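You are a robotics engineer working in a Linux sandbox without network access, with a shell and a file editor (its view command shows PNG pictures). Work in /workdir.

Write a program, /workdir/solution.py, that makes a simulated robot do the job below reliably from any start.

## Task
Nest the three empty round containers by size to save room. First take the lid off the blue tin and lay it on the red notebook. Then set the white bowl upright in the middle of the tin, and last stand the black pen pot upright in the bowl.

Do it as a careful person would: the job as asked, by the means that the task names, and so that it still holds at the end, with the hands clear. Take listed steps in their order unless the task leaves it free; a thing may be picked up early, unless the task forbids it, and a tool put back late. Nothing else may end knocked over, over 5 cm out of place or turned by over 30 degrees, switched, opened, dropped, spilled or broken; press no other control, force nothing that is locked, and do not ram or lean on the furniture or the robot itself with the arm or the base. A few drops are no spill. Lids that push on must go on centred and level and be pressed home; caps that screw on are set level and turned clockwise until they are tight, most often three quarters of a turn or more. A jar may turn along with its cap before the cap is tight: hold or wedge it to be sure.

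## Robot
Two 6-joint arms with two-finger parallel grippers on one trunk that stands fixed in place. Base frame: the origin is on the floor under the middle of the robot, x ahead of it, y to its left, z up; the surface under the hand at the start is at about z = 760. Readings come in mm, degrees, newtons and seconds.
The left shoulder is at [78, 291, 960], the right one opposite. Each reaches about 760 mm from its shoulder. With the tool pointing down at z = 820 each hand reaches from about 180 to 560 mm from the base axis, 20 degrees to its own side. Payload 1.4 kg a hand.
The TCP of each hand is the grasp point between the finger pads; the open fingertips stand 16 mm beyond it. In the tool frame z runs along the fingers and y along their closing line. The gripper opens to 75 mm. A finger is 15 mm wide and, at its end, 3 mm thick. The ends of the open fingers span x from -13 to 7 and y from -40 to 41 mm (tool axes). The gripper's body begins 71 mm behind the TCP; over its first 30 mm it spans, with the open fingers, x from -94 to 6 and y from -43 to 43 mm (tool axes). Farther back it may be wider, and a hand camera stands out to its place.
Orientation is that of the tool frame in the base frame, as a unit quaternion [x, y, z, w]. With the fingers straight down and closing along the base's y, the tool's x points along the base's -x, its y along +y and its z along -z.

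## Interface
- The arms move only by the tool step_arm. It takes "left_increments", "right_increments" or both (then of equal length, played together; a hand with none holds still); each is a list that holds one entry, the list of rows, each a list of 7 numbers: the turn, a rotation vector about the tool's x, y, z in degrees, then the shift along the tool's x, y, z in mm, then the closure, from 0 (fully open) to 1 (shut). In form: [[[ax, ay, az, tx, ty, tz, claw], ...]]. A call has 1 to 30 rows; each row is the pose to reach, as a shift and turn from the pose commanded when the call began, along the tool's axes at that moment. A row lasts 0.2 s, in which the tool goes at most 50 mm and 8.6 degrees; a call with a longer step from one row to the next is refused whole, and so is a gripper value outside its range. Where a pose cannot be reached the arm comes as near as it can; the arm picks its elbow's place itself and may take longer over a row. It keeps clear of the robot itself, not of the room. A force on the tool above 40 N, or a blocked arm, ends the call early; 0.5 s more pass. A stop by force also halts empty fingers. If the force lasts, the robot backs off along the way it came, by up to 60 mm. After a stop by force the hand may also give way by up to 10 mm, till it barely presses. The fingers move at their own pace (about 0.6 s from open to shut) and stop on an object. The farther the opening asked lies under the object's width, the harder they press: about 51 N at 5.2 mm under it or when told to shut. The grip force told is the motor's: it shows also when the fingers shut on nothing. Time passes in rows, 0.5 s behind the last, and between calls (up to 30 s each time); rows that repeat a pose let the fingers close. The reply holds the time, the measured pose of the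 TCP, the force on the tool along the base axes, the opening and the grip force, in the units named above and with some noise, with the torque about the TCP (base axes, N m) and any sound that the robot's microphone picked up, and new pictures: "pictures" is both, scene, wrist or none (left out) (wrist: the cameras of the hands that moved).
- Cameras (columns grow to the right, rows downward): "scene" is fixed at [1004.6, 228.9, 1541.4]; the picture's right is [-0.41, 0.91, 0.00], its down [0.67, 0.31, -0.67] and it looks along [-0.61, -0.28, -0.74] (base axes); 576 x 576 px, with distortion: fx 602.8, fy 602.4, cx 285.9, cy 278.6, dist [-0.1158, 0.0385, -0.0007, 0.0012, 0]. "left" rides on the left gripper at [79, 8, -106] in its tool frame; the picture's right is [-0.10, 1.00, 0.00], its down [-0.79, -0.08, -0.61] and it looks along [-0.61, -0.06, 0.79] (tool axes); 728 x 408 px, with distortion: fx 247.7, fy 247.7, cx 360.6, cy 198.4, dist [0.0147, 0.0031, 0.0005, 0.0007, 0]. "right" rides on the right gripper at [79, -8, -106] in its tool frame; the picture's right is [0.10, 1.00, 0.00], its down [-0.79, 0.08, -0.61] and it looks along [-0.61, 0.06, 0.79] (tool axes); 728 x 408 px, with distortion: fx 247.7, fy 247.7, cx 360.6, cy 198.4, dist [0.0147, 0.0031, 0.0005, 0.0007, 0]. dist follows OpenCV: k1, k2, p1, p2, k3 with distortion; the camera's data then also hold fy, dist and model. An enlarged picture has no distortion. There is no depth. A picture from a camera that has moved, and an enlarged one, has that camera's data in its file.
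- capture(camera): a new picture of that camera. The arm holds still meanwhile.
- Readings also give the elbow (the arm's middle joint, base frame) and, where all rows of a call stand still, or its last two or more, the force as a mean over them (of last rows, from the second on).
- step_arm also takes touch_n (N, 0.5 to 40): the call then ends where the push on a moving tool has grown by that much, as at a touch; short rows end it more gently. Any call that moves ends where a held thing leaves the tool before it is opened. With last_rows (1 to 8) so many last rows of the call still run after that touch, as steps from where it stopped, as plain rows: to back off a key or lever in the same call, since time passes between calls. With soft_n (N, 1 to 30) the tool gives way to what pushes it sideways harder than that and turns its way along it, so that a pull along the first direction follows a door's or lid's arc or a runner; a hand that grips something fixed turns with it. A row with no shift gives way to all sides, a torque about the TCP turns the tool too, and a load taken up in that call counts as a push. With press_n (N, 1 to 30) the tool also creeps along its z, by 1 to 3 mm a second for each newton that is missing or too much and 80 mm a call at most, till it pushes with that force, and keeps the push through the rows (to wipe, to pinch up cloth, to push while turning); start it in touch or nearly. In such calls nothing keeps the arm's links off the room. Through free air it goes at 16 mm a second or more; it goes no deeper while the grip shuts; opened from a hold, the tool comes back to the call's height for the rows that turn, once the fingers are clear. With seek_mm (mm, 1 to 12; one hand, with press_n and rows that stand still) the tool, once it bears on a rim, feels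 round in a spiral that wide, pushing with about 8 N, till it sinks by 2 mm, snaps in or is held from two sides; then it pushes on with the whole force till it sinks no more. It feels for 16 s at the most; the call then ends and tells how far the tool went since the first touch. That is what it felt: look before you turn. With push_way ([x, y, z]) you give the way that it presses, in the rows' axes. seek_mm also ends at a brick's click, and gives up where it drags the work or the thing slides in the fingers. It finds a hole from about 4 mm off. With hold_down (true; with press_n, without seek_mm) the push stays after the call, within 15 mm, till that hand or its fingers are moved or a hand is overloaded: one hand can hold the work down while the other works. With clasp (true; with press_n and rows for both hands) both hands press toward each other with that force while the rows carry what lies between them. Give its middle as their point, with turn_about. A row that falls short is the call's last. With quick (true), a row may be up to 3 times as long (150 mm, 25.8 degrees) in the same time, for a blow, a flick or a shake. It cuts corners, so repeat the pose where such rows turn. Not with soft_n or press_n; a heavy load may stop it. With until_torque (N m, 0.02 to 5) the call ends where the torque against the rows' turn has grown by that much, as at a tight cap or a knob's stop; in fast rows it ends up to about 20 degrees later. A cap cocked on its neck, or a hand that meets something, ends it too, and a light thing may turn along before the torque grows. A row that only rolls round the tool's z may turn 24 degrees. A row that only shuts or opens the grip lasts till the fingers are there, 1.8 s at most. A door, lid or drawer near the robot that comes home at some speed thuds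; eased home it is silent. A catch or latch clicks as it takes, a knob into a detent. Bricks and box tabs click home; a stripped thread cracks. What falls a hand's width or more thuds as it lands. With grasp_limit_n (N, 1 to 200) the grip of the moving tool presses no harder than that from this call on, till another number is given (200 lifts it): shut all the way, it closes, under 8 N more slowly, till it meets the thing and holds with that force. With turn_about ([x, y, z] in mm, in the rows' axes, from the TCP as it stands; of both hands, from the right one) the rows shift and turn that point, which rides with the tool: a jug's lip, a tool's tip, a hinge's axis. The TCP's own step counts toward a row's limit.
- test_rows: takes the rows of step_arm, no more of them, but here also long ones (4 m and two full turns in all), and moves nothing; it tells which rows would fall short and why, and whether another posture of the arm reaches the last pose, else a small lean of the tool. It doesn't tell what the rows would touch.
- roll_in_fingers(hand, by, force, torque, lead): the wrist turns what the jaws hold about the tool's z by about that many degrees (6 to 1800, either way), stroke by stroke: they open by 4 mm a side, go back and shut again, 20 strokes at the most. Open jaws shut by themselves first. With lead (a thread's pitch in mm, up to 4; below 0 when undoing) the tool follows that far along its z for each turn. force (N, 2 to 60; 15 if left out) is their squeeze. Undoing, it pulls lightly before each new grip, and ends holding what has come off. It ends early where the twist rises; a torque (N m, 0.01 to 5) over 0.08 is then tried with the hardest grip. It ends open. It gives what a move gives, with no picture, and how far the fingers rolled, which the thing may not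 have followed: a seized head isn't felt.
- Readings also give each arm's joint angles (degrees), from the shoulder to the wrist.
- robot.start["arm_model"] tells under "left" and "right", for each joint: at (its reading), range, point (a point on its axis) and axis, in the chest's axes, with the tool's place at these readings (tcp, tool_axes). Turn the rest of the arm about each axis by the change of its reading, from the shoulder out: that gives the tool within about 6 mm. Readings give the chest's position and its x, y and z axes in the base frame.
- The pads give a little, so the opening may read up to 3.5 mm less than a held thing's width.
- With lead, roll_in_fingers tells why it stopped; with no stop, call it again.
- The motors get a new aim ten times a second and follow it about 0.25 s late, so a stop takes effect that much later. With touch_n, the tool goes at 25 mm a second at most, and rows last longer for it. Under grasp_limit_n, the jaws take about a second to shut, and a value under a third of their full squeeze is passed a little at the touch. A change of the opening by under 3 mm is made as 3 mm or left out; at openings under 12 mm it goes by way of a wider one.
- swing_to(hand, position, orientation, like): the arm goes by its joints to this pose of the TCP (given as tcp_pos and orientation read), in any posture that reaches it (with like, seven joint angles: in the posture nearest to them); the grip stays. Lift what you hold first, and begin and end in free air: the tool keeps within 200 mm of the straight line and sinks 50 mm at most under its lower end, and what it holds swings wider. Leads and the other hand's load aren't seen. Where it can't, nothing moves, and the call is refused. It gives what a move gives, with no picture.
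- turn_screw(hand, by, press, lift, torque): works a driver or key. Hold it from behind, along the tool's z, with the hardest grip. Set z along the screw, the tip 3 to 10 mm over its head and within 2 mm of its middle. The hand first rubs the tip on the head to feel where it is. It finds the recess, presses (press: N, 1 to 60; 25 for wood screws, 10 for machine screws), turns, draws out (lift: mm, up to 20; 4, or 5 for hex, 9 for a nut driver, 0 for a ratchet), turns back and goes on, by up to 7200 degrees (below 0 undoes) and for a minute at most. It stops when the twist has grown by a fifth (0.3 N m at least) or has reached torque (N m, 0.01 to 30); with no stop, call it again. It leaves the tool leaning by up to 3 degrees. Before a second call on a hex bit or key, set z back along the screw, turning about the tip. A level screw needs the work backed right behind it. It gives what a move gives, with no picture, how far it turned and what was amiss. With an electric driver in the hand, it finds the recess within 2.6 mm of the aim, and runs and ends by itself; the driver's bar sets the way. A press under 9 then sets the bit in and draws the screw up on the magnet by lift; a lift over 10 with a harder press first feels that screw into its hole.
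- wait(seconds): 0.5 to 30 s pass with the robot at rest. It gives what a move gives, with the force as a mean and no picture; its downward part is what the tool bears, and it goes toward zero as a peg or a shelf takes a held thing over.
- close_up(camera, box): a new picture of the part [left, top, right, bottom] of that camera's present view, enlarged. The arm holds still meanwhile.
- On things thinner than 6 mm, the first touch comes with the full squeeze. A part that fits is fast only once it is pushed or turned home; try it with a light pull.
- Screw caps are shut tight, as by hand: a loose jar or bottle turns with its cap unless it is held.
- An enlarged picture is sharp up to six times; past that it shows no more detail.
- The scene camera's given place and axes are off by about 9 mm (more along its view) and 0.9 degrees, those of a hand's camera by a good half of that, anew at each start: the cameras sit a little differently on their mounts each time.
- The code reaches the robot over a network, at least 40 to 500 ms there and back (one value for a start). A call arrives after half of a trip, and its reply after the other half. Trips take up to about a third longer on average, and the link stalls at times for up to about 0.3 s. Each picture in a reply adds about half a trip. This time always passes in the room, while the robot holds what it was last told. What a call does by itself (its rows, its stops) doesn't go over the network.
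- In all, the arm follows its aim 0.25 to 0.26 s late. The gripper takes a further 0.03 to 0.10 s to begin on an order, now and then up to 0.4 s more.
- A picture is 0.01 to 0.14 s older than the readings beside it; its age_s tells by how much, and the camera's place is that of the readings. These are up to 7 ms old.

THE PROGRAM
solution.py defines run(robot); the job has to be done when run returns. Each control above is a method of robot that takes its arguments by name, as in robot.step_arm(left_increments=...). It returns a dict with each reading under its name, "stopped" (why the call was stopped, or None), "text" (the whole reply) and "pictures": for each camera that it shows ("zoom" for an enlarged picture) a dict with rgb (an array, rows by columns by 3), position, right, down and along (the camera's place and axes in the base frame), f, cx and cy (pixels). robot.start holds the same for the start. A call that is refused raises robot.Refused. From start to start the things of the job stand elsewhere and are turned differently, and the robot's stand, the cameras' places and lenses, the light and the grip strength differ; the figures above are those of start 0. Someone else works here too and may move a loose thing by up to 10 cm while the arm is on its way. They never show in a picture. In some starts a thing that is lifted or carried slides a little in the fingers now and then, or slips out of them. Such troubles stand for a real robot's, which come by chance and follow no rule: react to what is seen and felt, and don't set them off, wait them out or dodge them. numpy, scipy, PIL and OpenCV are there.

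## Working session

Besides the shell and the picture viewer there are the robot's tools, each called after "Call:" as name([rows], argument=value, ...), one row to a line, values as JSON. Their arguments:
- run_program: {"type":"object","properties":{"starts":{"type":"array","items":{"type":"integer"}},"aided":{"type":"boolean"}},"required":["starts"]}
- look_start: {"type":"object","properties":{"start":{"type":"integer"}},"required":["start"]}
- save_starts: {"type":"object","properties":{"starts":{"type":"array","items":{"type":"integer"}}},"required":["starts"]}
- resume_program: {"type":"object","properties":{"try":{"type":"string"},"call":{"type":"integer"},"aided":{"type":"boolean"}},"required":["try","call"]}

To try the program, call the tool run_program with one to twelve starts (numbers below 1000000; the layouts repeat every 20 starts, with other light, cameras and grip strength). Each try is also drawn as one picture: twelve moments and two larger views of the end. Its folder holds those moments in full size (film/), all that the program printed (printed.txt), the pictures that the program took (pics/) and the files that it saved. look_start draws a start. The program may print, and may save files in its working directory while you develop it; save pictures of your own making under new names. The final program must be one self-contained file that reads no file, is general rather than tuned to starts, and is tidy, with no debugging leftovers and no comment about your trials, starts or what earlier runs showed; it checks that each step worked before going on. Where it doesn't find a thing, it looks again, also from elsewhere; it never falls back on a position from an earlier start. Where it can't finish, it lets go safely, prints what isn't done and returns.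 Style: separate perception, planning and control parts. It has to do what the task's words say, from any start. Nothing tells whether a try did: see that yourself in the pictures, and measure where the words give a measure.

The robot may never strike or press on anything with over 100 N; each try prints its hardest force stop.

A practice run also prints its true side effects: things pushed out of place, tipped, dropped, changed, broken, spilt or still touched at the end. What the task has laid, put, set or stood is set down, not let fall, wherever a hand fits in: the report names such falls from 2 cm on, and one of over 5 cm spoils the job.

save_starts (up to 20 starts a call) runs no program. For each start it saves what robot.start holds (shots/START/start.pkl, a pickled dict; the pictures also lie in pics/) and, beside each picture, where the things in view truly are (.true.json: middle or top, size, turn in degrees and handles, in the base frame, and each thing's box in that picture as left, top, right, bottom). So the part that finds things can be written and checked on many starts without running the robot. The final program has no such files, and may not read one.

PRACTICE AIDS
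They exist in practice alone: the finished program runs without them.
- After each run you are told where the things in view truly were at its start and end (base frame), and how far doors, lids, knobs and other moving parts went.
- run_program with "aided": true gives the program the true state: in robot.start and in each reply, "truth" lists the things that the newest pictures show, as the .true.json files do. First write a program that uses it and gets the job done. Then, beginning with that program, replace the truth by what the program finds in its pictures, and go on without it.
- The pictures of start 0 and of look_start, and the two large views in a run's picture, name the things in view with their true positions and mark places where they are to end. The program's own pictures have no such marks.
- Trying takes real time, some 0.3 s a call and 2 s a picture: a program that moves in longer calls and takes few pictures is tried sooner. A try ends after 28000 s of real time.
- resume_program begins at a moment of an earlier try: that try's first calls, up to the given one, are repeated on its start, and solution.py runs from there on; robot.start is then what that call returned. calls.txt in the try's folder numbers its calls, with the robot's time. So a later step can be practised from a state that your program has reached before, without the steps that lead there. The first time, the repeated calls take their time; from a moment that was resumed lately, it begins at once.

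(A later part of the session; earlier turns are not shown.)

```bash
cd /workdir && wc -l src/* && cat src/a1_head.py src/a2_things.py src/b_perc.py
```

```text
  105 src/a1_head.py
   81 src/a2_things.py
  458 src/b_perc.py
  159 src/b_z_eyes.py
  113 src/c_kin.py
  243 src/d_plan.py
  152 src/e_ctrl.py
  243 src/f_job.py
 1554 total
"""Nest the containers: lid onto the notebook, bowl into the tin, pen pot into the bowl.

Lengths are in mm, angles in degrees, poses are 4 x 4 matrices in the base frame.
A round thing's frame has its origin in the middle of its underside and z along its axis.
"""
from dataclasses import dataclass, field, replace

import cv2
import numpy as np
from scipy import linalg, ndimage
from scipy.spatial.transform import Rotation

TABLE_Z = 760.0
HANDS = ("left", "right")


class Setback(Exception):
    """A step did not work out; the job looks again and starts that step anew."""


# ======================================================================================
# Geometry
# ======================================================================================

X, Y, Z = np.eye(3)


def pose_of(position=(0.0, 0.0, 0.0), rotation=np.eye(3)):
    position, rotation = np.asarray(position, float), np.asarray(rotation, float)
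    pose = np.zeros(np.broadcast_shapes(position.shape[:-1], rotation.shape[:-2]) + (4, 4))
    pose[..., :3, :3], pose[..., :3, 3], pose[..., 3, 3] = rotation, position, 1.0
    return pose


def turn(axis, degrees=1.0):
    vectors = np.multiply.outer(np.asarray(degrees, float), axis)
    matrices = Rotation.from_rotvec(vectors.reshape(-1, 3), degrees=True).as_matrix()
    return pose_of(rotation=matrices.reshape(vectors.shape[:-1] + (3, 3)))


def turn_vector(pose):
    return Rotation.from_matrix(pose[..., :3, :3]).as_rotvec(degrees=True)


def inverse(pose):
    return np.linalg.inv(pose)


def place(pose):
    return pose[..., :3, 3]


def moved(pose, offset):
    return pose_of(offset) @ pose


def transform(pose, points):
    return points @ np.swapaxes(pose[..., :3, :3], -1, -2) + place(pose)[..., None, :]


def length(vectors):
    return np.linalg.norm(vectors, axis=-1)


def level_distance(first, second):
    return length((place(first) - place(second))[..., :2])


def unit(vectors):
    return vectors / np.maximum(length(vectors), 1e-9)[..., None]


def angle_between(first, second):
    return np.degrees(np.arctan2(length(np.cross(first, second)), np.sum(first * second, -1)))


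def lean(pose):
    return angle_between(pose[..., :3, 2], Z)


def aligned(pose, axis):
    """The pose turned the shortest way, about its origin, till its z lies along the axis."""
    swing = turn(unit(np.cross(pose[:3, 2], axis)), angle_between(pose[:3, 2], axis))
    return pose_of(place(pose), swing[:3, :3] @ pose[:3, :3])


def are_alike(first, second, distance, degrees):
    """Whether two poses have their origins and their z axes that close together."""
    return length(place(first) - place(second)) < distance and angle_between(first[:3, 2], second[:3, 2]) < degrees


def blend(first, last, shares):
    """Poses on the straight way between two poses."""
    shares = np.asarray(shares, float)
    rotations = first @ turn(turn_vector(inverse(first) @ last), shares)
    positions = place(first) + np.multiply.outer(shares, place(last) - place(first))
    return pose_of(positions, rotations[..., :3, :3])


def revolve(profile, count):
    """Points on the surface that a list of (radius, height) sweeps about z."""
    profile = np.asarray(profile, float)
    angles = np.linspace(0.0, 2 * np.pi, count, endpoint=False)[:, None]
    return np.stack(np.broadcast_arrays(profile[:, 0] * np.cos(angles),
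                                        profile[:, 0] * np.sin(angles), profile[:, 1]), -1)


# ======================================================================================
# The things
# ======================================================================================

@dataclass(frozen=True, eq=False)
class Thing:
    """A thing's shape. Profiles and sections are lists of (radius, height) about its z.

    wall is its shell and rim the height of its widest part. A camera sees edges around its
    solids, along both sides of its rings, at the flanks of its tubes and along its lines.
    Fallen, it may lean by up to most_lean.
    """
    name: str
    wall: tuple = ()
    rim: float = 0.0
    solids: tuple = ()
    rings: tuple = ()
    tubes: tuple = ()
    lines: tuple = ()
    colour: str = "grey"
    newtons: float = 0.0
    most_lean: float = 0.0

    def middle(self, pose):
        """The middle of the rim when the thing has that pose."""
        return place(pose) + self.rim * pose[..., :3, 2]

    def surface(self, pose, count=20):
        return transform(pose, revolve(self.wall, count).reshape(-1, 3))


def band(inner, outer, low, high):
    return (inner, low), (outer, low), (outer, high), (inner, high)


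LID_SEAT = 36.0
LID_TOP = ((80.2, 0.0), (80.2, 12.2), (79.7, 14.2), (78.3, 15.6), (76.4, 16.1))
LID_KNOB = ((6.0, 25.9), (8.8, 28.0), (9.5, 30.5), (8.8, 33.0), (7.0, 34.0))
BOWL_SIDE = ((34.0, 0.0), (51.0, 16.0), (55.0, 20.5), (58.4, 25.0), (62.1, 30.0), (65.3, 35.0), (67.9, 40.0),
             (70.1, 45.0), (71.8, 50.0), (73.1, 55.0), (74.2, 60.5), (75.0, 66.3), (74.7, 66.7))

LID = Thing("lid", ((80, 0), (80, 16), (10, 16), (10, 34), (0, 34)), 16.0,
            solids=(LID_TOP, LID_KNOB), colour="blue", newtons=0.65, most_lean=45.0)
SEATED_LID = replace(LID, solids=(((76.8, -LID_SEAT), (77.9, 1.0 - LID_SEAT)) + LID_TOP, LID_KNOB), most_lean=0.0)
TIN = Thing("tin", ((0, 0), (78, 0), (78, 50)), 50.0, solids=(((76.8, 0.0), (77.9, 1.0), (77.9, 50.0)),),
            rings=(band(77.0, 77.9, 49.5, 50.0),), colour="blue")
BOWL = Thing("bowl", ((0, 0), (34, 0), (58, 25), (70, 45), (75, 67)), 67.0,
             solids=(BOWL_SIDE,), colour="white", newtons=3.5, most_lean=60.0)
POT = Thing("pen pot", ((0, 0), (41, 0), (41, 49), (41, 97)), 94.0, tubes=((40.0, 8.0, 88.0),),
            rings=(band(38.1, 40.8, 89.9, 96.4), band(39.6, 40.9, 0.2, 5.9)), newtons=1.3, most_lean=90.0)
NOTEBOOK = Thing("notebook", ((0, 0), (125, 0)))
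NOTEBOOK_SIZE, NOTEBOOK_TOP = np.array([150.0, 210.0]), TABLE_Z + 13.0

LOOK_ALIKES = (LID, SEATED_LID, TIN, BOWL)
SEATS = {LID: NOTEBOOK, BOWL: TIN, POT: BOWL}
SEAT_HEIGHTS = {LID: 0.0, BOWL: 7.0, POT: 14.0}

FINGER_EDGE = np.array([(-28.3, 0.5, -13.1), (-17.8, -0.1, 0.0), (-9.1, -0.1, 9.7), (-4.7, -0.1, 14.4),
                        (5.3, 0.0, 14.8), (6.0, 2.6, 15.2), (5.8, 5.1, 2.8), (5.8, 7.7, -12.2),
                        (5.8, 11.9, -22.3), (5.6, 17.6, -35.3)])
FINGER_BASE = np.array([(7.0, 0.0, -70.0), (7.0, 30.0, -70.0), (-60.0, 0.0, -50.0), (-60.0, 22.0, -50.0)])


def standing_height(shape):
    return TABLE_Z + (LID_SEAT if shape is SEATED_LID else 0.0)


def is_over_its_seat(thing, pose, poses):
    seat = SEATS.get(thing)
    return seat in poses and level_distance(pose, poses[seat]) < (85.0 if thing is LID else 45.0)


def without(poses, *things):
    return {thing: pose for thing, pose in poses.items() if thing not in things}


def both_fingers(points, opening):
    """Points of one finger, with y counted from its pad, on both fingers in the tool frame."""
    return tuple((points + opening / 2 * Y) * (1, side, 1) for side in (-1, 1))


# ======================================================================================
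# Perception
# ======================================================================================

class View:
    """A picture, its camera (moved by the correction) and what is known to stand in its way."""

    def __init__(self, picture, correction=np.eye(4)):
        self.axes = np.array([picture[name] for name in ("right", "down", "along")], float) @ correction[:3, :3].T
        self.origin = transform(correction, np.array([picture["position"]], float))[0]
        self.focal = np.array([picture["f"], picture.get("fy", picture["f"])], float)
        self.centre = np.array([picture["cx"], picture["cy"]], float)
        self.distortion = np.asarray(picture.get("dist", np.zeros(5)), float)
        self.rgb = np.asarray(picture["rgb"])[..., :3].astype(np.float32)
        self.lab = cv2.cvtColor(self.rgb / 255.0, cv2.COLOR_RGB2Lab) * np.float32([1.0, 1.5, 1.5])
        self.size = np.array(self.rgb.shape[1::-1])
        self.free = np.zeros(self.rgb.shape[:2], np.uint8)
        self.free[3:-3, 3:-3] = 1
        self.things = {}

    def flat(self, points):
        local = (points - self.origin) @ self.axes.T
        return np.clip(local[..., :2] / np.maximum(local[..., 2:], 1.0), -3.0, 3.0)

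    def project(self, points):
        x, y = np.moveaxis(self.flat(points), -1, 0)
        k1, k2, p1, p2, k3 = self.distortion
        square = x * x + y * y
        gain = 1 + square * (k1 + square * (k2 + square * k3))
        bent = np.stack([x * gain + 2 * p1 * x * y + p2 * (square + 2 * x * x),
                         y * gain + p1 * (square + 2 * y * y) + 2 * p2 * x * y], -1)
        return bent * self.focal + self.centre

    def scale(self, points):
        """Pixels to the millimetre at those points."""
        return self.focal[0] / np.maximum((points - self.origin) @ self.axes[2], 1.0)

    def cells(self, points):
        """The rows and columns at which the points appear, kept within the picture."""
        column, row = np.moveaxis(np.clip(np.rint(self.project(points)), 0, self.size - 1).astype(int), -1, 0)
        return row, column

    def sample(self, pixels):
        pixels = pixels.astype(np.float32)
        return cv2.remap(self.lab, pixels[..., 0], pixels[..., 1], cv2.INTER_LINEAR, borderMode=cv2.BORDER_REPLICATE)

    def hide_hull(self, points, border):
        hull = cv2.convexHull(np.rint(self.project(points)).astype(np.int32))
        cv2.fillConvexPoly(self.free, hull, 0)
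        cv2.polylines(self.free, [hull], True, 0, border)

    def hide_balls(self, centres, radii):
        for pixel, radius in zip(self.project(centres), radii * self.scale(centres)):
            cv2.circle(self.free, (int(pixel[0]), int(pixel[1])), int(min(radius, 2000)), 0, -1)

    def behind(self, points, profile, pose, skip, thickness):
        """Which points a round wall hides, leaving out the first skip mm of each line of sight."""
        sights = self.origin - points
        reaches = np.minimum(np.arange(skip, 240.0, 2 * thickness), length(sights)[:, None])
        local = transform(inverse(pose), points[:, None] + unit(sights)[:, None] * reaches[..., None])
        section = np.stack([length(local[..., :2]), local[..., 2]], -1)
        hidden = np.zeros(len(points), bool)
        for first, last in zip(np.array(profile[:-1], float), np.array(profile[1:], float)):
            share = np.clip((section - first) @ (last - first) / length(last - first) ** 2, 0.0, 1.0)
            hidden |= (length(section - first - share[..., None] * (last - first)) < thickness).any(1)
        return hidden

    def sees(self, points, on=None):
        """Which points, on that thing, neither the robot nor another thing hides."""
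        seen = self.free[self.cells(points)] > 0
        for thing, pose in self.things.items():
            if thing is not NOTEBOOK and (on is None or thing.name != on.name):
                sights = unit(self.origin - points)
                close = seen & (length(np.cross(thing.middle(pose) - points, sights)) < 115.0)
                seen[close] = ~self.behind(points[close], thing.wall, pose, 5.0, 2.5)
        return seen

    def noise(self, point):
        """The covariance of a fitted position and axis there: range is the least sure."""
        sight = point - self.origin
        return linalg.block_diag(0.6 ** 2 * np.eye(3) + 0.007 ** 2 * np.outer(sight, sight), 0.7 ** 2 * np.eye(3))

    def box(self, points, border):
        """The part of the picture, in its own proportions, that holds the points."""
        pixels = np.clip(self.project(points), 0, self.size - 1)
        low, high = pixels.min(0), pixels.max(0)
        share = ((high - low + 2 * border * self.scale(points.mean(0))) / self.size).max()
        half = np.clip(share, 1 / 6, 1.0) * (self.size - 1) / 2
        middle = np.clip((low + high) / 2, half, self.size - 1 - half)
        return [int(round(value)) for value in (*(middle - half), *(middle + half))]


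@dataclass
class Edges:
    """A thing's edges as one view shows them, cut into short stretches of nine points each."""
    points: np.ndarray
    normals: np.ndarray
    outer: np.ndarray

    def __getitem__(self, chosen):
        return Edges(self.points[chosen], self.normals[chosen], self.outer[chosen])

    def __len__(self):
        return len(self.points)

    @property
    def middles(self):
        return self.points[:, 4]


def solid_outline(profile, pose, view):
    points = transform(pose, revolve(profile, 120).reshape(-1, 3))
    hull = cv2.convexHull(view.flat(points).astype(np.float32) * 1000, returnPoints=False)[:, 0]
    return points[np.r_[hull, hull[0]]]


def ring_outlines(section, pose, view):
    """The two closed curves along which lines of sight graze a ring."""
    section, eye = np.asarray(section), transform(inverse(pose), view.origin[None])[0]
    points = revolve(section, 120)
    sights = section - np.c_[unit(points[:, 0, :2]) @ eye[:2], np.full(len(points), eye[2])][:, None]
    mean = sights.mean(1, keepdims=True)
    angles = np.arctan2(mean[..., 0] * sights[..., 1] - mean[..., 1] * sights[..., 0], np.sum(mean * sights, -1))
    around = np.r_[np.arange(len(points)), 0]
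    return [transform(pose, points[around, pick[around]]) for pick in (angles.argmax(1), angles.argmin(1))]


def tube_flanks(radius, low, high, pose, view):
    eye = transform(inverse(pose), view.origin[None])[0]
    if length(eye[:2]) < 1.5 * radius:
        return []
    angles = np.arctan2(eye[1], eye[0]) + np.array([-1, 1]) * np.arccos(radius / length(eye[:2]))
    return [transform(pose, np.array([(radius * np.cos(angle), radius * np.sin(angle), z) for z in (low, high)]))
            for angle in angles]


def stretches(curve, view, stretch):
    """Cut a curve into stretches of about so many pixels; the normals point outward."""
    run = np.r_[0.0, np.cumsum(length(np.diff(view.project(curve), axis=0)) + 1e-6)]
    count = int(np.clip(run[-1] / stretch + 0.5, 6 if len(curve) > 2 else 1, 110))
    at = (np.arange(count * 9) + 0.5) / (count * 9) * run[-1]
    points = np.stack([np.interp(at, run, column) for column in curve.T], -1)
    pixels = view.project(points)
    normals = unit(ndimage.uniform_filter1d(np.gradient(pixels, axis=0), 3, axis=0))[:, ::-1] * (1, -1)
    normals *= 1.0 if np.sum(normals * (pixels - pixels.mean(0))) >= 0 else -1.0
    return points.reshape(count, 9, 3), normals.reshape(count, 9, 2)


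def edges_of(thing, pose, view, stretch=16.0):
    curves = [solid_outline(profile, pose, view) for profile in thing.solids]
    for section in thing.rings:
        curves += ring_outlines(section, pose, view)[bool(thing.solids):]
    for tube in thing.tubes:
        curves += tube_flanks(*tube, pose, view)
    curves += [transform(pose, line[index:index + 2]) for line in thing.lines for index in range(len(line) - 1)]
< truncated lines 353-371 >
...n(1)
    change = -2.5 * blur / step * ndimage.gaussian_filter1d(strips, blur / step, axis=1, order=1, mode="nearest")
    expected = INWARD_CHANGE[colour]
    agrees = np.where(edges.outer[:, None] & expected.any(), 0.55 + 0.45 * np.tanh(4 * unit(change) @ expected), 1.0)
    return offsets, np.log1p(length(change) * agrees ** 2 / 2.0)


def nudged(thing, pose, change):
    """The pose shifted, and turned about the middle of the thing's rim, by six numbers."""
    return moved(pose @ pose_of(thing.rim * Z) @ turn(change[3:]) @ pose_of(-thing.rim * Z), change[:3])


def edge_motion(view, edges, thing, pose):
    """How far, in pixels along its normal, each stretch moves with each of the six numbers."""
    here = view.project(edges.middles)
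    steps = [nudged(thing, pose, 0.1 * step) @ inverse(pose) for step in np.eye(6)]
    return np.stack([10 * np.sum((view.project(transform(step, edges.middles)) - here) * edges.normals[:, 4], -1)
                     for step in steps], -1)


def best_change(offsets, strength, motion, stiffness, drift, reach):
    """The change that lays most stretches on edges: a narrowing random search."""
    random = np.random.default_rng(0)
    rows = np.arange(len(motion))
    shape = np.linalg.cholesky(np.linalg.inv(motion.T @ motion / len(motion) / (reach / 4) ** 2 + stiffness))
    mean = best = np.zeros(motion.shape[1])
    for _ in range(6):
        trials = np.vstack([best, mean + random.standard_normal((400, len(mean))) @ shape.T])
        at = np.clip((trials @ motion.T - offsets[0]) / (offsets[1] - offsets[0]), 0, len(offsets) - 1.001)
        index = at.astype(int)
        found = strength[rows, index] * (1 - at + index) + strength[rows, index + 1] * (at - index)
        away = trials + drift
        order = np.argsort(0.01 * np.sum(away @ stiffness * away, -1) - found.mean(1))
        best, elite = trials[order[0]], trials[order[:30]]
        mean = (elite.mean(0) + best) / 2
        shape = np.linalg.cholesky(np.cov(elite.T) + 0.05 * shape @ shape.T)
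    return best


def nearest_peaks(offsets, strength, reach):
    """For each stretch the offset of its strongest edge nearby, and whether that edge stands out."""
    peak = (strength[:, 1:-1] >= strength[:, :-2]) & (strength[:, 1:-1] > strength[:, 2:])
    peak &= np.abs(offsets[1:-1]) <= reach
    index = np.argmax(np.where(peak, strength[:, 1:-1], 0.0), 1) + 1
    before, top, after = (strength[np.arange(len(index)), index + step] for step in (-1, 0, 1))
    between = (after - before) / np.maximum(4 * top - 2 * (before + after), 1e-6)
    return offsets[index] + (offsets[1] - offsets[0]) * between, peak.any(1) & (top > np.median(strength, 1) + 0.3)


@dataclass
class Sighting:
    """A fitted pose, the share of its edges in view and how well the picture bears them out."""
    pose: np.ndarray
    seen: float = 0.0
    support: float = 0.0
    score: float = 0.0
    stands: bool = False

    def __bool__(self):
        return bool(self.seen > 0.25 and self.support > 0.55 and self.score > 0.4)

    @property
    def is_beyond_doubt(self):
        return self.seen > 0.4 and self.support > 0.76

    @property
    def merit(self):
        return bool(self), self.score * np.sqrt(self.seen)


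def fit(view, thing, pose, expected, spread, reach=12.0):
    """Lay the thing's edges on those of the picture, starting from pose, within reach pixels.

    spread tells how far it may lie from expected: mm sideways, mm in height and degrees.
    """
    stiffness = np.diag(1.0 / np.repeat(spread, (2, 1, 3)) ** 2)
    for window, blur in ((reach, reach / 6), (reach / 2, reach / 10), (4.0, 1.0), (3.0, 1.0)):
        every = edges_of(thing, pose, view)
        edges = every[view.sees(every.middles, thing) & view.free[view.cells(every.points)].all(1)]
        if len(edges) < 10:
            return Sighting(pose)
        offsets, strength = edge_strength(view, edges, thing.colour, max(window, 8.0), max(blur, 1.0))
        motion = edge_motion(view, edges, thing, pose)
        drift = np.r_[thing.middle(pose) - thing.middle(expected), turn_vector(inverse(expected) @ pose)]
        before, pose = pose, nudged(thing, pose, best_change(offsets, strength, motion, stiffness, drift, window))
    found, clear = nearest_peaks(offsets, strength, 2.0)
    weights = clear.astype(float)
    for _ in range(4):
        weighted = motion.T * weights
        change = np.linalg.solve(weighted @ motion + stiffness, weighted @ found - stiffness @ drift)
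        weights = clear / (1 + ((found - motion @ change) / 0.7) ** 2)
    return Sighting(nudged(thing, before, change), len(edges) / len(every),
                    np.mean(clear & (np.abs(found - motion @ change) < 1.3)),
                    np.mean(strength[:, len(offsets) // 2] - strength.mean(1)))


class EdgeMap:
    """Edge strength by direction, made tolerant, for trying a thing at many places at once."""

    DIRECTIONS = 12

    def __init__(self, view, tolerance):
        self.view, blur = view, max(0.7, tolerance / 2.5)
        smooth = cv2.GaussianBlur(view.lab, (0, 0), blur)
        across, down = (cv2.Sobel(smooth, cv2.CV_32F, *order, scale=blur / 8) for order in ((1, 0), (0, 1)))
        squares = cv2.merge([cv2.transform(product, np.ones((1, 3)))
                             for product in (across * across, across * down, down * down)])
        maps = np.array([np.log1p(np.sqrt(np.abs(cv2.transform(squares, np.array([[c * c, 2 * c * s, s * s]])))))
                         for c, s in revolve([(1.0, 0.0)], 2 * self.DIRECTIONS)[:self.DIRECTIONS, 0, :2]])
        maps = np.clip(maps - np.roll(maps, self.DIRECTIONS // 2, 0), 0.0, 0.7)
        maps = [cv2.GaussianBlur(layer, (0, 0), 0.6 * tolerance) for layer in maps]
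        around = (int(7 * tolerance) * 2 + 1,) * 2
        self.maps = np.array([(layer - 0.7 * cv2.blur(layer, around)) * view.free for layer in maps])

    def scores(self, thing, pose, shifts):
        """How well the thing's edges meet the picture's at each shift of the pose."""
        edges = edges_of(thing, pose, self.view, 8.0)
        edges = edges[:: len(edges) // 120 + 1]
        angles = np.arctan2(edges.normals[:, 4, 1], edges.normals[:, 4, 0])
        layers = np.rint(angles / np.pi * self.DIRECTIONS).astype(int) % self.DIRECTIONS
        return self.maps[(layers, *self.view.cells(edges.middles + shifts[:, None]))].mean(1)


def grid(half_widths, steps):
    axes = [step * np.arange(-np.ceil(half / step), np.ceil(half / step) + 1)
            for half, step in zip(half_widths, np.broadcast_to(steps, 3))]
    return np.stack(np.meshgrid(*axes, indexing="ij"), -1).reshape(-1, 3)


def best_apart(points, scores, count, apart):
    """The indices of the best scores whose points lie apart from each other."""
    scores, chosen = scores.copy(), []
    while len(chosen) < count and np.isfinite(scores).any():
        chosen.append(int(np.argmax(scores)))
        scores[length(points - points[chosen[-1]]) < apart] = -np.inf
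    return chosen


def best_of(sightings):
    return max(sightings, key=lambda sighting: sighting.merit)


def at_best_range(view, thing, sighting, expected, spread):
    """Fit anew from nearer and farther, since edges that run close together can hold a fit at a wrong range."""
    sight = thing.middle(sighting.pose) - view.origin
    starts = [aligned(moved(sighting.pose, share * sight), expected[:3, 2]) for share in (-0.035, -0.012, 0.012, 0.035)]
    return best_of([sighting] + [fit(view, thing, start, expected, spread, 8.0) for start in starts])


def locate(view, thing, expected, spread, tries=3):
    """Search for the thing within about three spreads of where it is expected."""
    widths, sight = np.repeat(spread[:2], (2, 1)), thing.middle(expected) - view.origin
    scale = view.scale(thing.middle(expected))
    step = max(widths.max() / 5.0, 2.5 / scale)
    across = unit(np.cross(sight, view.axes[1]))
    frame = np.array([across, np.cross(unit(sight), across), unit(sight)])
    steps = step * np.array([1.0, 1.0, max(1.0, length(sight) / max(thing.wall)[0] / 1.5)])
    if widths.min() < widths.max() / 2:
        frame, steps = np.eye(3), np.array([step, step, 2 * step])
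    shifts = grid(2.5 * length(frame * widths), steps) @ frame
    shifts = shifts[length(shifts / widths) < 3.0]
    scores = EdgeMap(view, step * scale).scores(thing, expected, shifts)
    starts = [shifts[index] for index in best_apart(shifts @ frame.T / steps, scores, tries, 2.5)]
    best = best_of(fit(view, thing, moved(expected, shift), expected, spread, max(8.0, 2.5 * step * scale))
                   for shift in starts + [np.zeros(3)])
    return at_best_range(view, thing, best, expected, spread) if best and best.support < 0.7 else best


TABLE_MIDDLE, TABLE_REACH = np.array([520.0, 0.0, 0.0]), (360.0, 720.0, 0.0)


def has_its_colour(view, thing, pose):
    """Whether enough, or little enough, of the thing is blue: that tells its round look-alikes apart."""
    patch = np.zeros_like(view.free)
    cv2.fillConvexPoly(patch, cv2.convexHull(np.c_[view.cells(thing.surface(pose))[::-1]].astype(np.int32)), 1)
    red, _, blue = view.rgb[(patch & view.free) > 0].T
    blueness = (blue - red) / (blue + red + 20.0)
    if len(blueness) == 0:
        return False
    if thing.colour == "blue":
        return np.percentile(blueness, 96) > (0.11 if thing is TIN else 0.21)
    return np.percentile(blueness, 70) < 0.19


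def cuts_through(shape, pose, poses):
    """Whether a shape standing there would cut through one of its look-alikes."""
    return shape in LOOK_ALIKES and any(
        14.0 < level_distance(pose, poses[other]) < 90.0 and place(poses[other])[2] < TABLE_Z + 20.0
        for other in LOOK_ALIKES if other in poses)


def stood_on(floor, view, thing, sighting, leeway):
    """The sighting slid along the line of sight onto the floor, if the thing all but stands there."""
    sight = thing.middle(sighting.pose) - view.origin
    slide = sight * (floor - place(sighting.pose)[2]) / min(sight[2], -1.0)
    if length(slide) > 18.0 * leeway or lean(sighting.pose) > 10.0:
        return sighting
    pose = moved(sighting.pose, slide)
    if lean(pose) < 3.0 * leeway:
        pose = pose_of(thing.middle(pose) - thing.rim * Z)
    return replace(sighting, pose=pose, stands=True)


def postures(thing, tilts):
    """The thing leaning by those angles every way round, with its lowest point on the table."""
    poses = [turn(Z, heading) @ turn(X, tilt) for tilt in tilts
             for heading in np.linspace(0, 360, int(22 * np.sin(np.radians(tilt))) + 1, endpoint=False)]
    return [moved(pose, (*-thing.middle(pose)[:2], standing_height(thing) - thing.surface(pose)[:, 2].min()))
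            for pose in poses]


def search_table(view, thing, attitudes, middle=TABLE_MIDDLE, reach=TABLE_REACH, count=3):
    """Poses that the picture may show: the attitudes, shifted over that part of the table."""
    edge_map = EdgeMap(view, max(2.0, 3.0 * view.scale(middle + TABLE_Z * Z)))
    tile, poses, scores = grid((60.0, 60.0, 0.0), 4.0), [], []
    for attitude in attitudes:
        for centre in grid(reach, 120.0) + middle:
            pose = moved(attitude, centre)
            if view.free[view.cells(thing.middle(pose) + tile)].any():
                tile_scores = edge_map.scores(thing, pose, tile)
                for index in best_apart(tile, tile_scores, 2, 30.0):
                    poses.append(moved(pose, tile[index]))
                    scores.append(tile_scores[index])
    poses = np.reshape(poses, (-1, 4, 4))
    best = best_apart(np.c_[thing.middle(poses), 80.0 * poses[:, :3, 2]], np.array(scores), 4 * count, 25.0)
    return [pose for pose in poses[best] if has_its_colour(view, thing, pose)][:count]


def locate_notebook(view, expected=None):
    """The pose of the middle of the notebook's cover, from a map of what is red at its height."""
    cell = 4.0
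    middle, reach = (TABLE_MIDDLE, TABLE_REACH) if expected is None else (place(expected), (260.0, 260.0, 0.0))
    points = grid(reach, cell) + (*middle[:2], NOTEBOOK_TOP)
    shape = (2 * int(np.ceil(reach[0] / cell)) + 1, -1)
    redness = np.clip((view.lab[view.cells(points)][:, 1] - np.median(view.lab[..., 1]) - 17.0) / 5.0, -1.0, 1.0)
    redness = (redness * view.sees(points)).reshape(shape).astype(np.float32)
    offsets = grid((150.0, 150.0, 0.0), cell)
    headings = turn(Z, np.arange(0.0, 180.0, 4.0))
    scores = []
    for heading in headings:
        inside = (NOTEBOOK_SIZE / 2 - np.abs(offsets @ heading[:3, :2])).min(1)
        kernel = np.clip(inside / cell + 0.5, 0.0, 1.0).reshape(int(np.sqrt(len(offsets))), -1)
        scores.append(cv2.filter2D(redness, -1, kernel / kernel.sum(), borderType=cv2.BORDER_CONSTANT).ravel())
    scores = np.array(scores)
    if expected is not None:
        scores -= 0.02 * (1.0 - np.exp(-length(points - place(expected)) / 25.0))
    heading, index = np.unravel_index(np.argmax(scores), scores.shape)
    return moved(headings[heading], points[index]) if scores[heading, index] > 0.12 else None


def locate_held(view, thing, tool, hold):
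    """Find a thing in the hand, which may have turned between the finger pads."""
    unturned = locate(view, thing, tool @ hold, (3.0, 3.0, 3.0))
    if unturned and unturned.support > 0.7:
        return unturned
    turned = best_of(locate(view, thing, tool @ turn(Y, angle) @ hold, (4.0, 4.0, 5.0)) for angle in (-21, -8, 8, 21))
    return unturned if unturned and turned.score < 1.2 * unturned.score else turned


def fit_fingers(view, tool, opening):
    """Where the picture shows the tool, going by the outline of its fingertips."""
    fingers = Thing("fingers", ((opening / 2, 0.0),), lines=both_fingers(FINGER_EDGE, opening))
    return locate(view, fingers, tool, (5.0, 5.0, 0.4))


def levelling(view, standing):
    """The likeliest correction of a camera that makes the things stand upright on the table.

    A thing with a solid outline is measured far better than one of wire mesh, and counts more.
    """
    along = view.axes[2]
    doubt = np.zeros((6, 6))
    doubt[:3, :3], doubt[3:, 3:] = 5.0 ** 2 * np.eye(3) + 12.0 ** 2 * np.outer(along, along), 0.6 ** 2 * np.eye(3)
    rows, misses = [], []
    for thing, pose in standing.items():
        lever = np.radians(np.cross(thing.middle(pose) - view.origin, Z))
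        tilt = np.degrees(np.cross(pose[:3, 2], Z))
        errors = np.array([1.5, 0.4, 0.4]) * (1.0 if thing.solids else 4.0)
        rows += list(np.array([np.r_[Z, lever], np.r_[0, 0, 0, X], np.r_[0, 0, 0, Y]]) / errors[:, None])
        misses += list(np.r_[standing_height(thing) + thing.rim - thing.middle(pose)[2], tilt[:2]] / errors)
    rows = np.reshape(rows, (-1, 6))
    change = np.linalg.solve(rows.T @ rows + inverse(doubt), rows.T @ misses)
    return pose_of(view.origin + change[:3]) @ turn(change[3:]) @ pose_of(-view.origin)
```

```bash
cd /workdir && cat src/b_z_eyes.py src/c_kin.py
```

```text
class Eyes:
    """Takes the pictures and keeps track of where the things are."""

    STANDING, LOOSE, UNSURE = (8.0, 3.0, 1.0), (9.0, 9.0, 4.0), (14.0, 14.0, 3.5)
    PALM = np.array([(x, y, z) for x in (7.0, -94.0) for y in (-50.0, 50.0) for z in (-65.0, -100.0)])

    def __init__(self, robot, arms):
        self.robot, self.arms = robot, arms
        self.poses, self.missing, self.failures, self.mounts = {}, [], [], {}
        self.correction, self.levelled = np.eye(4), False
        for arm in arms.values():
            self._calibrate(arm, robot.start["pictures"][arm.hand])

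    def _calibrate(self, arm, picture):
        """Learn from the fingertips how the hand's camera sits on its mount."""
        sighting = fit_fingers(View(picture), arm.reading, arm.width)
        if sighting.support > 0.8:
            self.mounts[arm.hand] = inverse(arm.reading) @ sighting.pose

    def wrist(self, arm):
        picture = self.robot.capture(camera=arm.hand)["pictures"][arm.hand]
        if arm.hand not in self.mounts and arm.width > 35.0:
            self._calibrate(arm, picture)
        view = View(picture, arm.pose @ inverse(arm.reading @ self.mounts.get(arm.hand, np.eye(4))))
        for part in (*both_fingers(np.vstack([FINGER_EDGE, FINGER_BASE]), arm.width), self.PALM):
            view.hide_hull(transform(arm.pose, part), 7)
        view.things = self.poses
        return view

    def _scene_camera(self):
        return View(self.robot.start["pictures"]["scene"], self.correction)

    def scene(self, around=None, border=30.0):
        """The scene camera's view, enlarged around the points if there are any."""
        if around is None:
            picture = self.robot.capture(camera="scene")["pictures"]["scene"]
        else:
            box = self._scene_camera().box(around, border)
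            picture = self.robot.close_up(camera="scene", box=box)["pictures"]["zoom"]
        view = View(picture, self.correction)
        for arm in self.arms.values():
            view.hide_balls(*arm_balls(arm.kinematics, arm.pose))
        view.things = self.poses
        return view

    def looks(self, thing):
        """The shape to look for: while the lid is on the tin, the two show one outline."""
        seated = LID not in self.poses or length(place(self.poses[LID]) - place(self.poses[TIN]) - LID_SEAT * Z) < 5.0
        return SEATED_LID if seated and thing in (LID, TIN) else thing

    def _known(self, shape):
        return self.poses.get(LID if shape is SEATED_LID else shape)

    def _note(self, shape, pose):
        """Keep the pose at which the shape was found, if it was."""
        if pose is None:
            return
        if shape is SEATED_LID:
            self.poses[TIN] = pose @ pose_of(-LID_SEAT * Z)
        self.poses[LID if shape is SEATED_LID else shape] = pose
        self.missing = [other for other in self.missing if other is not shape]

    def _level(self, shapes):
        """Correct the scene camera's pose by the things that it shows standing on the table."""
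        standing = {shape: self._known(shape) for shape in shapes if lean(self._known(shape)) < 5.0}
        self.correction, self.levelled = levelling(self._scene_camera(), standing), True
        for shape in shapes:
            sighting = Sighting(self.correction @ self._known(shape))
            self._note(shape, stood_on(standing_height(shape), self._scene_camera(), shape, sighting, 1.0).pose)

    def _see(self, shape, guess, spread, view=None, leeway=1.0):
        """The shape near the guess, in the view or else in an enlarged one of the scene."""
        view = view or self.scene(shape.surface(guess))
        sighting = locate(view, shape, guess, spread)
        if not (sighting and lean(sighting.pose) <= shape.most_lean + 12.0
                and (sighting.is_beyond_doubt or has_its_colour(view, shape, sighting.pose))):
            return Sighting(guess)
        if not self.levelled:
            return sighting
        if not is_over_its_seat(shape, sighting.pose, self.poses):
            return stood_on(standing_height(shape), view, shape, sighting, leeway)
        floor = place(self.poses[SEATS[shape]])[2] + SEAT_HEIGHTS[shape]
        return stood_on(floor, view, shape, sighting, max(leeway, 2.0) if lean(sighting.pose) < 4.0 else leeway)

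    def _leaning(self, shape, view=None):
        """The likeliest poses of the shape if it leans on something near where it was last."""
        middle = place(self.poses[shape]) * (1.0, 1.0, 0.0)
        view = view or self.scene(np.array([middle + (TABLE_Z + 45.0) * Z]), 190.0)
        attitudes = [moved(pose, 15.0 * Z) for pose in postures(shape, np.arange(0.0, shape.most_lean + 1.0, 15.0))]
        sightings = [fit(view, shape, guess, guess, (20.0, 20.0, 10.0), 20.0)
                     for guess in search_table(view, shape, attitudes, middle, (60.0, 60.0, 0.0), 20)]
        sightings = [sighting for sighting in sightings if lean(sighting.pose) < shape.most_lean + 12.0]
        return [sighting.pose for sighting in sorted(sightings, key=lambda sighting: sighting.merit)[-3:]]

    def _found(self):
        return {thing: pose for thing, pose in self.poses.items() if self.looks(thing) not in self.missing}

    def _likeliest(self, shape, sightings):
        """The best sighting's pose, if there is a sound one; where a hand failed to take the shape counts less."""
        def credit(sighting):
            return sighting.merit[1] * 0.6 ** sum(are_alike(sighting.pose, pose, 20.0, 15.0) for pose in self.failures)

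        sound = [one for one in sightings if one and not (one.stands and cuts_through(shape, one.pose, self._found()))]
        return max(sound, key=credit).pose if sound else None

    def whereabouts(self, shape):
        """Where to look for the shape: first where it was, then all along the table."""
        last = [] if self._known(shape) is None else [place(self._known(shape))]
        return last + [TABLE_MIDDLE + aside * Y for aside in (0.0, -330.0, 330.0)]

    def confirm(self, shape, spread=LOOSE, view=None):
        """Whether the scene camera shows the shape standing where it was."""
        if shape is NOTEBOOK or self._known(shape) is None:
            return False
        sighting = self._see(shape, self._known(shape), spread, view)
        if sighting.stands:
            self._note(shape, sighting.pose)
        return sighting.stands

    def search(self, shape, view):
        """Look for the shape all over the scene camera's view, and more closely at each guess."""
        if shape is NOTEBOOK:
            self._note(shape, locate_notebook(view, self.poses.get(NOTEBOOK)))
            return
        guesses = search_table(view, shape, postures(shape, [0.0]))
        if shape in self.poses and shape.most_lean == 90.0:
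            guesses += search_table(view, shape, postures(shape, [90.0]), count=4)
        if shape in self.poses and shape.most_lean > 0.0:
            guesses += [self.poses[shape]] + self._leaning(shape)
        self._note(shape, self._likeliest(shape, [self._see(shape, guess, self.UNSURE) for guess in guesses]))

    def search_by_hand(self, shape, arm):
        """Look for the shape near a hand's camera, leaving out the look-alikes that are accounted for."""
        view = self.wrist(arm)
        if shape is NOTEBOOK:
            self.search(shape, view)
            return
        for other, pose in self._found().items():
            if shape in LOOK_ALIKES and other in LOOK_ALIKES:
                view.hide_hull(other.surface(pose), 25)
        guesses = search_table(view, shape, postures(shape, [0.0]))
        if shape in self.poses and shape.most_lean > 0.0:
            guesses += self._leaning(shape, view)
        sightings = [self._see(shape, guess, self.UNSURE, view, 3.0)
                     for guess in guesses if length(place(guess) - view.origin) < 480.0]
        self._note(shape, self._likeliest(shape, [sighting for sighting in sightings if sighting.support > 0.72]))

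    def survey(self, things):
        """Look for the things, first where they were; what the scene camera doesn't show counts as missing."""
        shapes = list(dict.fromkeys(self.looks(thing) for thing in things))
        self.missing = [shape for shape in shapes if not self.confirm(shape)]
        view = self.scene()
        for shape in self.missing:
            self.search(shape, view)
        if not self.levelled:
            self._level([shape for shape in shapes if shape not in (NOTEBOOK, *self.missing)])
            self.search(NOTEBOOK, self.scene())


# ======================================================================================
# Planning
# ======================================================================================

class Kinematics:
    """One arm: base yaw, three pitch joints, wrist yaw and wrist roll.

    error is what the readings miss, as far as it is known: six joint angles and a shift.
    doubt is its covariance. The compliance of the joints is in degrees to the newton metre.
    """

    SHOULDER, UPPER_ARM, FOREARM, WRIST = 20.0, 264.0, (245.0, 0.0, 60.0), 74.0
    TOOL, SPAN = (166.35, 0.0, -44.0), 514.0
    LOW = np.array([-140.0, -86.0, 22.0, -87.0, -87.0, -117.0])
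    HIGH = np.array([140.0, 116.0, 173.0, 87.0, 87.0, 117.0])
    COMPLIANCE = np.array([0.5, 0.5, 0.6, 5.7, 5.2, 4.8])
    DOUBT = np.diag([0.6, 0.9, 0.9, 2.0, 2.0, 1.5, 7.0, 7.0, 3.0]) ** 2

    def __init__(self, hand, start):
        self.hand = hand
        axis_x, axis_y, _ = start["arm_model"][hand]["point"][0]
        self.base = np.asarray(start["chest position"], float) + (axis_x, axis_y, 0.0)
        self.error, self.doubt = np.zeros(9), self.DOUBT

    def forget(self):
        self.error, self.doubt = np.zeros(9), self.DOUBT

    def frames(self, joints):
        """The frames of the elbow, the forearm's end, the wrist's centre and the tool."""
        q = np.moveaxis(np.asarray(joints, float) + self.error[:6], -1, 0)
        shoulder = pose_of(self.base + self.error[6:]) @ turn(Z, q[0]) @ pose_of(self.SHOULDER * X) @ turn(Y, q[1])
        elbow = shoulder @ pose_of(self.UPPER_ARM * Z) @ turn(Y, q[2] - 90.0)
        forearm = elbow @ pose_of(self.FOREARM) @ turn(Y, q[3])
        wrist = forearm @ pose_of(self.WRIST * X) @ turn(Z, q[4])
        return elbow, forearm, wrist, wrist @ turn(X, q[5]) @ pose_of(self.TOOL) @ turn(Y, 90.0)

    def pose(self, joints):
        return self.frames(joints)[-1]

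    def _wrist(self, pose):
        """The yaw, the wrist's pitch, yaw and roll, and how far out and up the forearm has to end."""
        centre = place(pose) - self.TOOL[0] * pose[..., :3, 2] + self.TOOL[2] * pose[..., :3, 0]
        x, y, z = np.moveaxis(centre - self.base - self.error[6:], -1, 0)
        yaw = np.arctan2(y, x)
        local = turn(Z, -np.degrees(yaw)) @ pose
        along, across = local[..., :3, 2], local[..., :3, 1]
        swing = np.arcsin(np.clip(along[..., 1], -1.0, 1.0))
        pitch = np.arctan2(-along[..., 2], along[..., 0])
        level = np.stack([-np.sin(swing) * np.cos(pitch), np.cos(swing), np.sin(swing) * np.sin(pitch)], -1)
        roll = np.arctan2(np.sum(np.cross(level, across) * along, -1), np.sum(level * across, -1))
        return (yaw, pitch, swing, roll,
                np.hypot(x, y) - self.SHOULDER - self.WRIST * np.cos(pitch), z + self.WRIST * np.sin(pitch))

    def joints(self, pose):
        """The elbow-up solution; a pose out of reach gives a straight elbow."""
        yaw, pitch, swing, roll, out, up = self._wrist(pose)
        upper, lower = self.UPPER_ARM, length(self.FOREARM)
        bend = np.arccos(np.clip((out ** 2 + up ** 2 - upper ** 2 - lower ** 2) / (2 * upper * lower), -1, 1))
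        shoulder = np.arctan2(out, up) - np.arctan2(lower * np.sin(bend), upper + lower * np.cos(bend))
        elbow = bend + np.arctan2(self.FOREARM[2], self.FOREARM[0])
        angles = np.stack([yaw, shoulder, elbow, pitch - shoulder - elbow + np.pi / 2, swing, roll], -1)
        return np.degrees(angles) - self.error[:6]

    def slack(self, pose):
        """How many degrees the tightest joint stays off its limit; 1.5 mm of reach count as one."""
        joints = self.joints(pose)
        stretch = (self.SPAN - np.hypot(*self._wrist(pose)[4:])) / 1.5
        return np.minimum(np.minimum(joints - self.LOW, self.HIGH - joints).min(-1), stretch)

    def drawn_in(self, pose):
        """The pose, drawn level toward the shoulder as far as it takes to reach it."""
        yaw, _, _, _, out, up = self._wrist(pose)
        beyond = np.maximum(out - np.sqrt(np.maximum((self.SPAN - 1.0) ** 2 - up ** 2, 0.0)), 0.0)
        return moved(pose, -beyond[..., None] * turn(Z, np.degrees(yaw))[..., :3, 0])

    def sag(self, joints, newtons, point):
        """How far a weight at that point of the tool frame bends each joint."""
        heights = transform(self.pose(joints + np.eye(7, 6)), point[None])[:, 0, 2]
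        return -self.COMPLIANCE * newtons * np.degrees(heights[:6] - heights[6]) / 1000.0

    def damped(self, joints, change):
        """A change of the joints less the part that hardly moves the tool, as when the elbow is nearly straight."""
        steps = inverse(self.pose(joints)) @ self.pose(joints + np.eye(6))
        motion = np.c_[place(steps), 2.0 * turn_vector(steps)]
        return np.linalg.solve(motion @ motion.T + np.eye(6), motion @ motion.T @ change)

    def rest(self):
        """A high, folded pose to the arm's own side."""
        return self.pose([np.sign(self.base[1]) * 35.0, 3.0, 92.0, 78.0, 0.0, 0.0])

    def outlooks(self, point):
        """High poses from which the hand's camera sees that part of the table, from either side."""
        x, y, _ = point - self.base
        yaw = np.degrees(np.arctan2(y, x))
        shoulder, wrist = (np.interp(np.hypot(x, y), (340.0, 590.0, 830.0), angles)
                           for angles in ((0.0, 42.0, 42.0), (80.0, 66.0, 48.0)))
        return self.pose([(yaw + aside, shoulder, 94.0 - shoulder, wrist, 0.0, 0.0) for aside in (-15.0, 15.0)])

    def learn(self, joints, thing, relative, pose, noise, afresh):
        """Kalman update by a thing that has the known pose and is posed so relative to the tool."""
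        def miss(error):
            self.error = error
            here = self.pose(joints) @ relative
            return np.r_[thing.middle(here) - thing.middle(pose), np.degrees(here[:3, 2] - pose[:3, 2])]

        error, doubt = self.error, self.DOUBT if afresh else self.doubt + 0.01 * self.DOUBT
        missing = miss(error)
        slopes = np.stack([10 * (miss(error + 0.1 * step) - missing) for step in np.eye(9)], -1)
        gain = doubt @ slopes.T @ inverse(slopes @ doubt @ slopes.T + noise)
        self.error, self.doubt = error - gain @ missing, doubt - gain @ slopes @ doubt
```

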